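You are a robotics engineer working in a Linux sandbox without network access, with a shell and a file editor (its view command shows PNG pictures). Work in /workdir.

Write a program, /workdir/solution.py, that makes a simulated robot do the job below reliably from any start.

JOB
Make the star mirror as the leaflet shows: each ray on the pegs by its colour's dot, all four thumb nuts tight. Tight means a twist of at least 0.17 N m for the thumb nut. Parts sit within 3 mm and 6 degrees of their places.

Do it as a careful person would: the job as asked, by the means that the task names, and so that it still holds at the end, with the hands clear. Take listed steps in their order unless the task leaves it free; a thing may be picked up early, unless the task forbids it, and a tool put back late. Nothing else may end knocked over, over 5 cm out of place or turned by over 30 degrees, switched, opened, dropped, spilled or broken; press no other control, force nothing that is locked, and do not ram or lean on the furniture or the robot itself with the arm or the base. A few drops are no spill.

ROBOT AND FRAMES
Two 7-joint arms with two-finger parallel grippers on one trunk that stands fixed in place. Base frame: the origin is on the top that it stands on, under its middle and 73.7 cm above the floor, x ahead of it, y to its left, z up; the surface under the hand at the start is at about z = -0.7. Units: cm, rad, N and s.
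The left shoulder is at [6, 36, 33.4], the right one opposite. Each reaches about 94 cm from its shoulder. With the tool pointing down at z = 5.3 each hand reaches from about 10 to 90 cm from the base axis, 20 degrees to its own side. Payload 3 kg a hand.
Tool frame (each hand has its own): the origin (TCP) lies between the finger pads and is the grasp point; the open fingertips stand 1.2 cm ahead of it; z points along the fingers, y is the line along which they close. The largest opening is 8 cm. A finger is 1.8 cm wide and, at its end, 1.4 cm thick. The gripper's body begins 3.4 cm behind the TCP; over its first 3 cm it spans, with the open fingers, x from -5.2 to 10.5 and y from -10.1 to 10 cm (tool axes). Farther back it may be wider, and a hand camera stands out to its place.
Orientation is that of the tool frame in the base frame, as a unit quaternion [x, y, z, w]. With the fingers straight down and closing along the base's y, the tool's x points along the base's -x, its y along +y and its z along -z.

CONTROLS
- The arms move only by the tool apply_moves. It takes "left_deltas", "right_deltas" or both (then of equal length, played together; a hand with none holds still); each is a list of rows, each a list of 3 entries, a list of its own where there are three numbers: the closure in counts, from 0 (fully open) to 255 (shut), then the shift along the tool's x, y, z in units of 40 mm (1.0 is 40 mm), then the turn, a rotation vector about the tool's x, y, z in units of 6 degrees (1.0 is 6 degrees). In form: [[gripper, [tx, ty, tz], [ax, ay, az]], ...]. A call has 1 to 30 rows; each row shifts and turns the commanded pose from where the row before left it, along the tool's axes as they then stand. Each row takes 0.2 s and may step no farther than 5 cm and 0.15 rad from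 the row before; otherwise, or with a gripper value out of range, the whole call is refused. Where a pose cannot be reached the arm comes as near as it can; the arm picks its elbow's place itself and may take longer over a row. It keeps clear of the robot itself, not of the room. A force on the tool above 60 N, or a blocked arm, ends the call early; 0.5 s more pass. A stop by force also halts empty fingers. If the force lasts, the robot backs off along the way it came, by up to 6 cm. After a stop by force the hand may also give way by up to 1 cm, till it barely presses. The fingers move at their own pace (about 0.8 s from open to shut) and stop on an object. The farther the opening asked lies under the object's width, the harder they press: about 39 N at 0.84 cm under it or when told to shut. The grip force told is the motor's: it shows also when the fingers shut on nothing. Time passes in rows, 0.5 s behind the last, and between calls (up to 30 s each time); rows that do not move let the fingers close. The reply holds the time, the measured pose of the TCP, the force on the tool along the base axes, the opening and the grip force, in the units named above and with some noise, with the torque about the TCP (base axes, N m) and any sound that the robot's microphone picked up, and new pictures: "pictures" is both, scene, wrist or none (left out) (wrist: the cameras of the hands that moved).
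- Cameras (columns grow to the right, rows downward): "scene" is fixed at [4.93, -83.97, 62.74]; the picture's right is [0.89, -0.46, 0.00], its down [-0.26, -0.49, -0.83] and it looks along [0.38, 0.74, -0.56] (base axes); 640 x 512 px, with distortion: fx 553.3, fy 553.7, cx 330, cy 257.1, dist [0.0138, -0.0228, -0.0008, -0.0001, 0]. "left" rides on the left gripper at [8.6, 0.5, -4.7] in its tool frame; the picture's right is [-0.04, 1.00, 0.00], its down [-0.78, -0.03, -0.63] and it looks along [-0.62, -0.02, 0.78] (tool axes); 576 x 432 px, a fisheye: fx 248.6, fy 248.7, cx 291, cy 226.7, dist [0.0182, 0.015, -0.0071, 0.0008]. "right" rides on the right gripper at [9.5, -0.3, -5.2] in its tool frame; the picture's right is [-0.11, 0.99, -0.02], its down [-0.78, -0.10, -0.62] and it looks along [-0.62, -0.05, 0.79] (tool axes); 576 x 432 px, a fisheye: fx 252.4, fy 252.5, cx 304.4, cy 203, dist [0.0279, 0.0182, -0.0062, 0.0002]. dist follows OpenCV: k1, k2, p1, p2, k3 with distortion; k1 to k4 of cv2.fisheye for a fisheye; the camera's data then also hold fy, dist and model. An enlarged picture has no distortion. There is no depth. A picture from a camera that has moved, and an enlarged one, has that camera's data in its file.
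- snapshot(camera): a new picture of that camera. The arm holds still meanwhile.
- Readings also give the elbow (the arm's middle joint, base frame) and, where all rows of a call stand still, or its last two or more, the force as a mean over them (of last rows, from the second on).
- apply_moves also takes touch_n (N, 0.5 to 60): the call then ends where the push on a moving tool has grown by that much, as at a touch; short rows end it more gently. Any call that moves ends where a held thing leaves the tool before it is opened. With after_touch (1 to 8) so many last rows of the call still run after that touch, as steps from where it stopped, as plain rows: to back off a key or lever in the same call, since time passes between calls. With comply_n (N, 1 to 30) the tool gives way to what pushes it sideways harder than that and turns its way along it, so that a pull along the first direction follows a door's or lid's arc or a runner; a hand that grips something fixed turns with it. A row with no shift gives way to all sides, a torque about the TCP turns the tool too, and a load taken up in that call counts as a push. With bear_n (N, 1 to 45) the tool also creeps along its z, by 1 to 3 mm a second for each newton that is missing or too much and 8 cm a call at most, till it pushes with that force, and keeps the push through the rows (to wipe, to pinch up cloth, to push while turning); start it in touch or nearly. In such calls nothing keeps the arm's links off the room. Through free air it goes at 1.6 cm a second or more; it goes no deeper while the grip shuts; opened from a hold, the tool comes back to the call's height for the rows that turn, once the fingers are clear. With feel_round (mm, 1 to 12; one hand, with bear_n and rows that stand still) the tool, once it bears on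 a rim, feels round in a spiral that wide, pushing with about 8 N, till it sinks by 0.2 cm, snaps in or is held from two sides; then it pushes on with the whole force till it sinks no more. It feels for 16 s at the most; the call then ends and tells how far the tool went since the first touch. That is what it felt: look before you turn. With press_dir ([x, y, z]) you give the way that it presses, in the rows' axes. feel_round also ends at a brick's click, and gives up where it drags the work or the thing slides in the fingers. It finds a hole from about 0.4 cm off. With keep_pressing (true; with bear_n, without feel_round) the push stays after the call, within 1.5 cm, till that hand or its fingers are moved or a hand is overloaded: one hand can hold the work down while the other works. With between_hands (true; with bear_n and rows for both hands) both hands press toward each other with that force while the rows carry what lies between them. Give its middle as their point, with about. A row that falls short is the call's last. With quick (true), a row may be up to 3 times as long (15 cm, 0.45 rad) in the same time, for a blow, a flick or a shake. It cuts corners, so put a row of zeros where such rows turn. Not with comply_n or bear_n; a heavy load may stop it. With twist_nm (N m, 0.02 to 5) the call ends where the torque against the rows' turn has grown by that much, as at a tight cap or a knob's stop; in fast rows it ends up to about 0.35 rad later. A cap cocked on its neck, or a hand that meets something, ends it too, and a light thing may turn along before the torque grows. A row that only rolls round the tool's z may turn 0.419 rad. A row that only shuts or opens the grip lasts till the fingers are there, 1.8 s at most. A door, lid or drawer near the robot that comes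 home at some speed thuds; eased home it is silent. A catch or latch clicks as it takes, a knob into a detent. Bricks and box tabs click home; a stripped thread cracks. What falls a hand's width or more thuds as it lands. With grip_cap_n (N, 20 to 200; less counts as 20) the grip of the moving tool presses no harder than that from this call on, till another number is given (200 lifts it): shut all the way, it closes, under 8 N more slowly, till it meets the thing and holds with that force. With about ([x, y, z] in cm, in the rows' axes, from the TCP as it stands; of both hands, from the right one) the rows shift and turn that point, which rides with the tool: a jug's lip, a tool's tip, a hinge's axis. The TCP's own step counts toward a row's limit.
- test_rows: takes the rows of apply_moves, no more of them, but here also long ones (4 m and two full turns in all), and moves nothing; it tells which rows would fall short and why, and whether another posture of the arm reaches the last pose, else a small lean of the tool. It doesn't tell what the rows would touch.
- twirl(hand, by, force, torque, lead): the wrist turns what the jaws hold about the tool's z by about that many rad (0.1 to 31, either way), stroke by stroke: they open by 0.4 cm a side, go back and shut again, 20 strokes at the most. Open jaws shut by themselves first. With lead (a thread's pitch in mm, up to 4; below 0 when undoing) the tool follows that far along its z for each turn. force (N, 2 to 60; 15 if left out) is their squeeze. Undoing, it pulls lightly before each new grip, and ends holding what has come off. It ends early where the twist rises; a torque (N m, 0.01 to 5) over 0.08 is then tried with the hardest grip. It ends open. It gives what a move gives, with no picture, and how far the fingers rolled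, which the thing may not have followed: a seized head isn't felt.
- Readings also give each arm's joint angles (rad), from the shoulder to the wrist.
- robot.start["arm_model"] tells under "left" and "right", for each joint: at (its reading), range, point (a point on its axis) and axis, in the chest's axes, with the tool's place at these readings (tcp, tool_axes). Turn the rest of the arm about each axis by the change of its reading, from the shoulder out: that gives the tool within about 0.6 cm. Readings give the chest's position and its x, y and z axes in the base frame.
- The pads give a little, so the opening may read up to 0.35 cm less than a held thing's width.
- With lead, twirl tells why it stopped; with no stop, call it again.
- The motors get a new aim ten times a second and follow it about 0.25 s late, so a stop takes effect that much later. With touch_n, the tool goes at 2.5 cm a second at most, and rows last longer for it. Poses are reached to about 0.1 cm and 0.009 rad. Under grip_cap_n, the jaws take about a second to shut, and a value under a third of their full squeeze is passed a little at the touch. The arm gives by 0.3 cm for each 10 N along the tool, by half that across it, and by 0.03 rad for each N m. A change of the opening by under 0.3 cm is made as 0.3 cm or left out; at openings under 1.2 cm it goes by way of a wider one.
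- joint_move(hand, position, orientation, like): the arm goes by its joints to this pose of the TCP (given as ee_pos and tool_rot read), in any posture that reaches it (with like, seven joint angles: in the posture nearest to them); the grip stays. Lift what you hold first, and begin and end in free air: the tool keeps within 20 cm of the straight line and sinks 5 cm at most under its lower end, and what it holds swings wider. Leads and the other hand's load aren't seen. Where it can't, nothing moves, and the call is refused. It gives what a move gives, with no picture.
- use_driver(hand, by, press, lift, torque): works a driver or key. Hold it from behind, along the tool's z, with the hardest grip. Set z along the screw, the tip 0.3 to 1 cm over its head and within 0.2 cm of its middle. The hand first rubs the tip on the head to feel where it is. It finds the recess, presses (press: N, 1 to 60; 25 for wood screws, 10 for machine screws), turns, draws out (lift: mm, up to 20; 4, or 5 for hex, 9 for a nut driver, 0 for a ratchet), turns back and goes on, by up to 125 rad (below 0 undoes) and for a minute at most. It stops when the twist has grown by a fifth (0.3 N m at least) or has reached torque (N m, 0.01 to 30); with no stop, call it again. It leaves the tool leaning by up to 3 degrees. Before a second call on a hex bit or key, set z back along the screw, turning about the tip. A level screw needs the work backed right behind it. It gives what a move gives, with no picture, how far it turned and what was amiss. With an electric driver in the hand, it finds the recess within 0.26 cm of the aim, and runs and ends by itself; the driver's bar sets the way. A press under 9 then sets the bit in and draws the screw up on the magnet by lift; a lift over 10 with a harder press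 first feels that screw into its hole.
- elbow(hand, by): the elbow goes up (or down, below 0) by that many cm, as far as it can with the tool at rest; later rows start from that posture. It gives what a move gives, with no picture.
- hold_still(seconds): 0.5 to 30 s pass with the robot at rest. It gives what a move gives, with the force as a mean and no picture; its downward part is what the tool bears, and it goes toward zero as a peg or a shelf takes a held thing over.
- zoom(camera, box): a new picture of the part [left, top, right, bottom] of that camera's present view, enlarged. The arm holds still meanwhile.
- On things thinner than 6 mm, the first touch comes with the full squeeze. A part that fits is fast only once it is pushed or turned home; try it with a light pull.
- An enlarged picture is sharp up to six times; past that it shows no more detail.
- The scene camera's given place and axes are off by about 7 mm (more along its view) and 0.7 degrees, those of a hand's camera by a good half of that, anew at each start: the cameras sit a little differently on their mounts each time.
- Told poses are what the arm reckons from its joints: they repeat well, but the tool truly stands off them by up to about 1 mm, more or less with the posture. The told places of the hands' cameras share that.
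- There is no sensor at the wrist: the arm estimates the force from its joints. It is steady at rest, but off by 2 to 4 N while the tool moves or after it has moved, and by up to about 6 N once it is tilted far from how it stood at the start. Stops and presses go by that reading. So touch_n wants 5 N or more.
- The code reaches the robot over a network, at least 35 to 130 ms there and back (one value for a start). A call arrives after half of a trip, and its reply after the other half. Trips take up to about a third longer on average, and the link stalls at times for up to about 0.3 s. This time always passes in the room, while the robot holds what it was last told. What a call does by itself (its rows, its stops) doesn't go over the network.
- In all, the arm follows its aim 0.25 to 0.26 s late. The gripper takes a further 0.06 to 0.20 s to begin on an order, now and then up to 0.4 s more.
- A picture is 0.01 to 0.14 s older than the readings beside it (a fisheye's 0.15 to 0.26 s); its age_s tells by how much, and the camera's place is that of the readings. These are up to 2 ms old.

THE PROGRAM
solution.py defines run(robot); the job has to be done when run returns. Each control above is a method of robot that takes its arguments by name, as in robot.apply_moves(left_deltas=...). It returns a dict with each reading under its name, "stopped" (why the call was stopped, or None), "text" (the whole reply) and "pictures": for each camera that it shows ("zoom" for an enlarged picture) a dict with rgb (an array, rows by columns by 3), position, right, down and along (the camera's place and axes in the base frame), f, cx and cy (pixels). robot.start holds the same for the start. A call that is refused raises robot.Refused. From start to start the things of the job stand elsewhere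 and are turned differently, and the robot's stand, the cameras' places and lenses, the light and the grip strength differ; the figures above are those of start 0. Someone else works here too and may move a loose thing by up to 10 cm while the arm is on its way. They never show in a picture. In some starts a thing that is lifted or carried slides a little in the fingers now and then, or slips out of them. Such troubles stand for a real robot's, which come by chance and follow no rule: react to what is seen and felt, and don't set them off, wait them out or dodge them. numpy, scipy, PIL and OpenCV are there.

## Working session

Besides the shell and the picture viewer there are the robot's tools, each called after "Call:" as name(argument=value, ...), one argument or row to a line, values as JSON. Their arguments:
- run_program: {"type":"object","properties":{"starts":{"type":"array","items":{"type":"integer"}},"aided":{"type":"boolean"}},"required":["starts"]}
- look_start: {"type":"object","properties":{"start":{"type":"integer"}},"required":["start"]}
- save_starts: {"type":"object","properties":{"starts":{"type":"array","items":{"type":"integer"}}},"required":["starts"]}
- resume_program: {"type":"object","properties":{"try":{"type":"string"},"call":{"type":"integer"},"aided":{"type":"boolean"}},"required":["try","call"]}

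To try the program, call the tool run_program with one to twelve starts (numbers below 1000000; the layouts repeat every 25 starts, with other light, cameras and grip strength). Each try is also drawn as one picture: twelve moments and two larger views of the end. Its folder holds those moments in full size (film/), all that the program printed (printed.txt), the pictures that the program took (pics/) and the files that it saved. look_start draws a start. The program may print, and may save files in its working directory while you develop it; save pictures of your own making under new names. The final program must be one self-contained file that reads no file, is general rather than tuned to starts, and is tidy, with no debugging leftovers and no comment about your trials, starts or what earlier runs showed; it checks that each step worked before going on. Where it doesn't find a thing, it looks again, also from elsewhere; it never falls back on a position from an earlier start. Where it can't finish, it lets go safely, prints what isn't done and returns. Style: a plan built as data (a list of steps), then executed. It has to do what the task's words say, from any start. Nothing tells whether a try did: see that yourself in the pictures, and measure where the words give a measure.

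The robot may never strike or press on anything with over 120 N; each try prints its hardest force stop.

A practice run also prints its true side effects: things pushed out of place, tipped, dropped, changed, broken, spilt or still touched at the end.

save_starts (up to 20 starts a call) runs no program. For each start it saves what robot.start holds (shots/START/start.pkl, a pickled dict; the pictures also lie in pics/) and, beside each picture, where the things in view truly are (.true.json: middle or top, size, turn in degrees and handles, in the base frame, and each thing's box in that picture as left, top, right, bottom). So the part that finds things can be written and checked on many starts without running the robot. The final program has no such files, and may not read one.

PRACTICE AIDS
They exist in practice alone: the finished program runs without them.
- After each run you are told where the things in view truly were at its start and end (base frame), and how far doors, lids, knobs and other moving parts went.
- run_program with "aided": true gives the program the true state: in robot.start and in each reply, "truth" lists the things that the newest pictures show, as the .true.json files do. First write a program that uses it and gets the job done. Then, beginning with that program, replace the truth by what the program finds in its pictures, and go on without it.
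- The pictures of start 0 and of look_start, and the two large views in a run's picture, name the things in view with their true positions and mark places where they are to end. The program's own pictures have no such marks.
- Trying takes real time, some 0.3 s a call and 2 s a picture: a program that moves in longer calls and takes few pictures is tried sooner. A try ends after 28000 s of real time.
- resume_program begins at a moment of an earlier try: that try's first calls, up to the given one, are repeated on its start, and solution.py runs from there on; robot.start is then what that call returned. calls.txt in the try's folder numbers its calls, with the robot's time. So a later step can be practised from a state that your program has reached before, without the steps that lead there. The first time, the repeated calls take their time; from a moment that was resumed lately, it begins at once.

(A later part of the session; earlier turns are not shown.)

View /workdir/dots_vs_end.png

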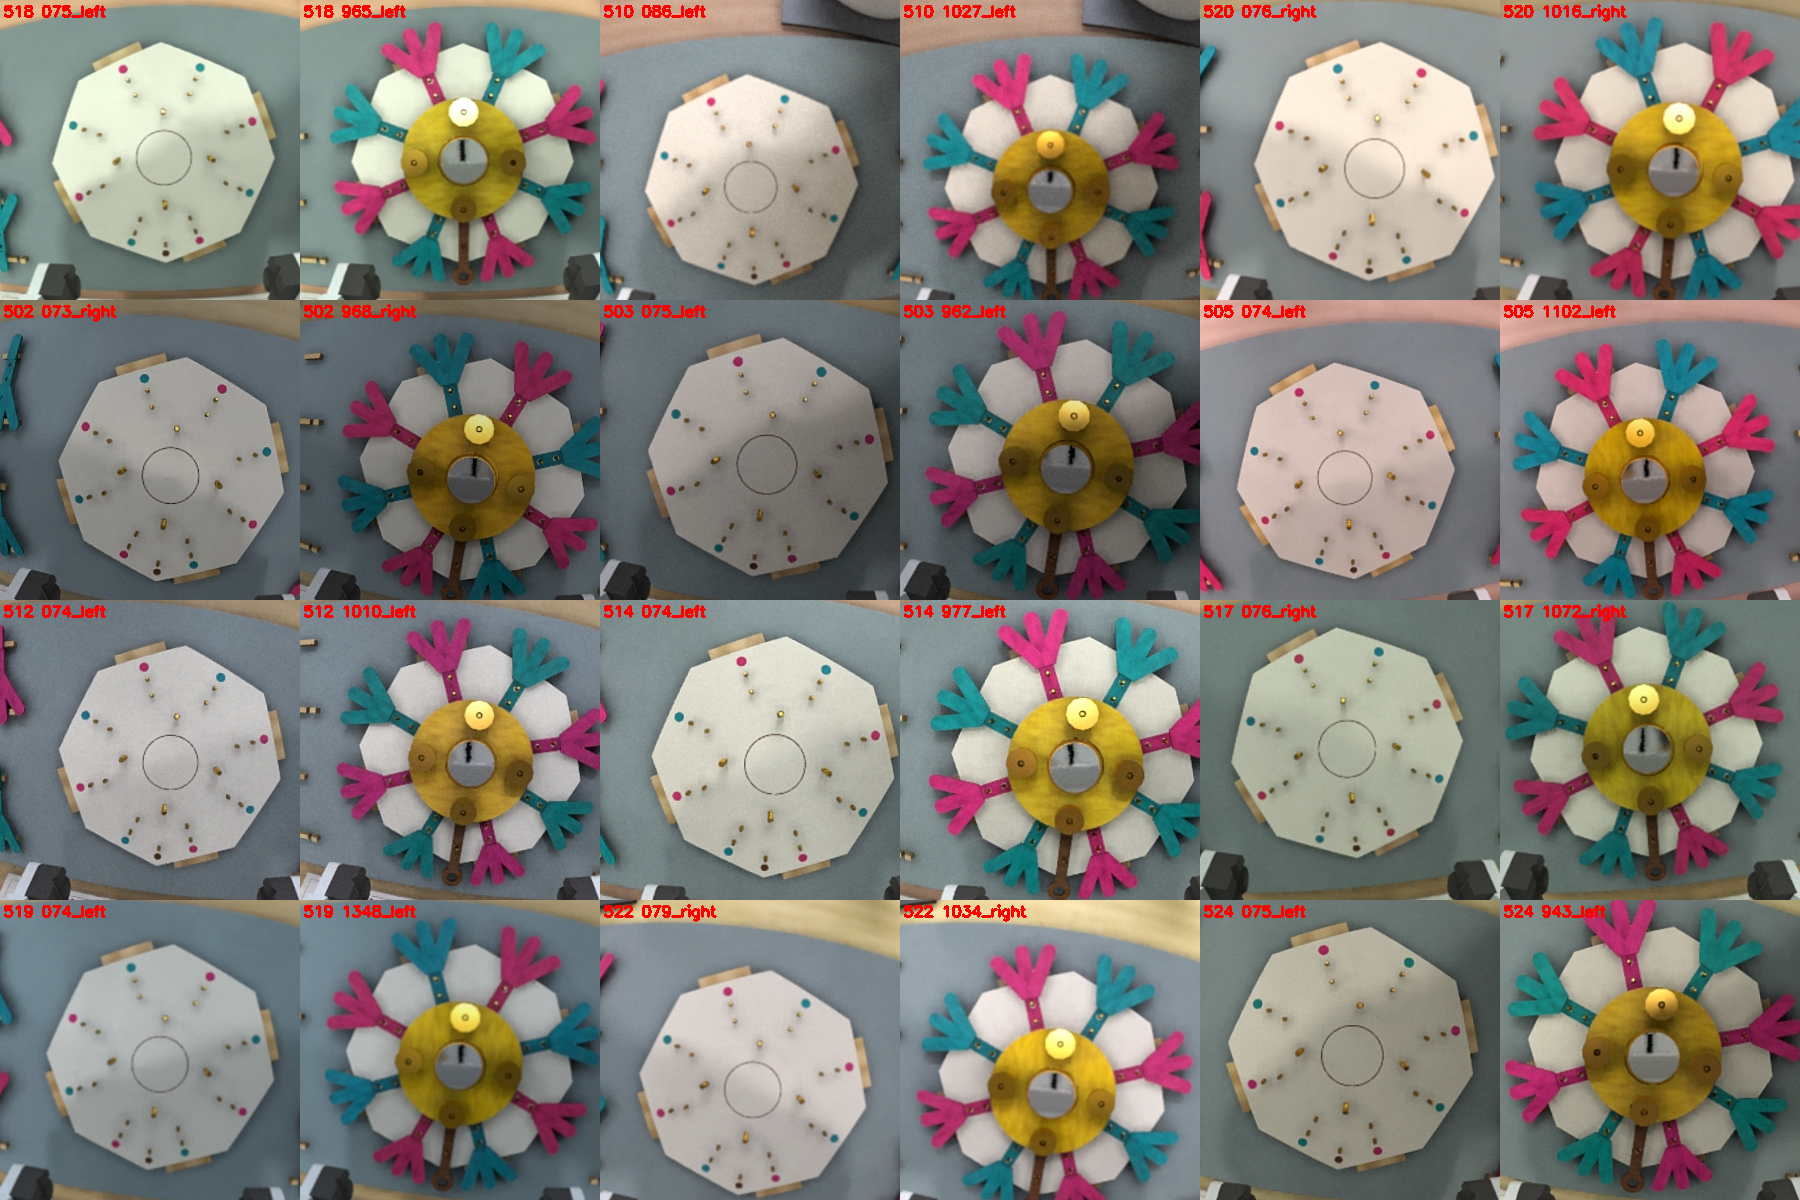

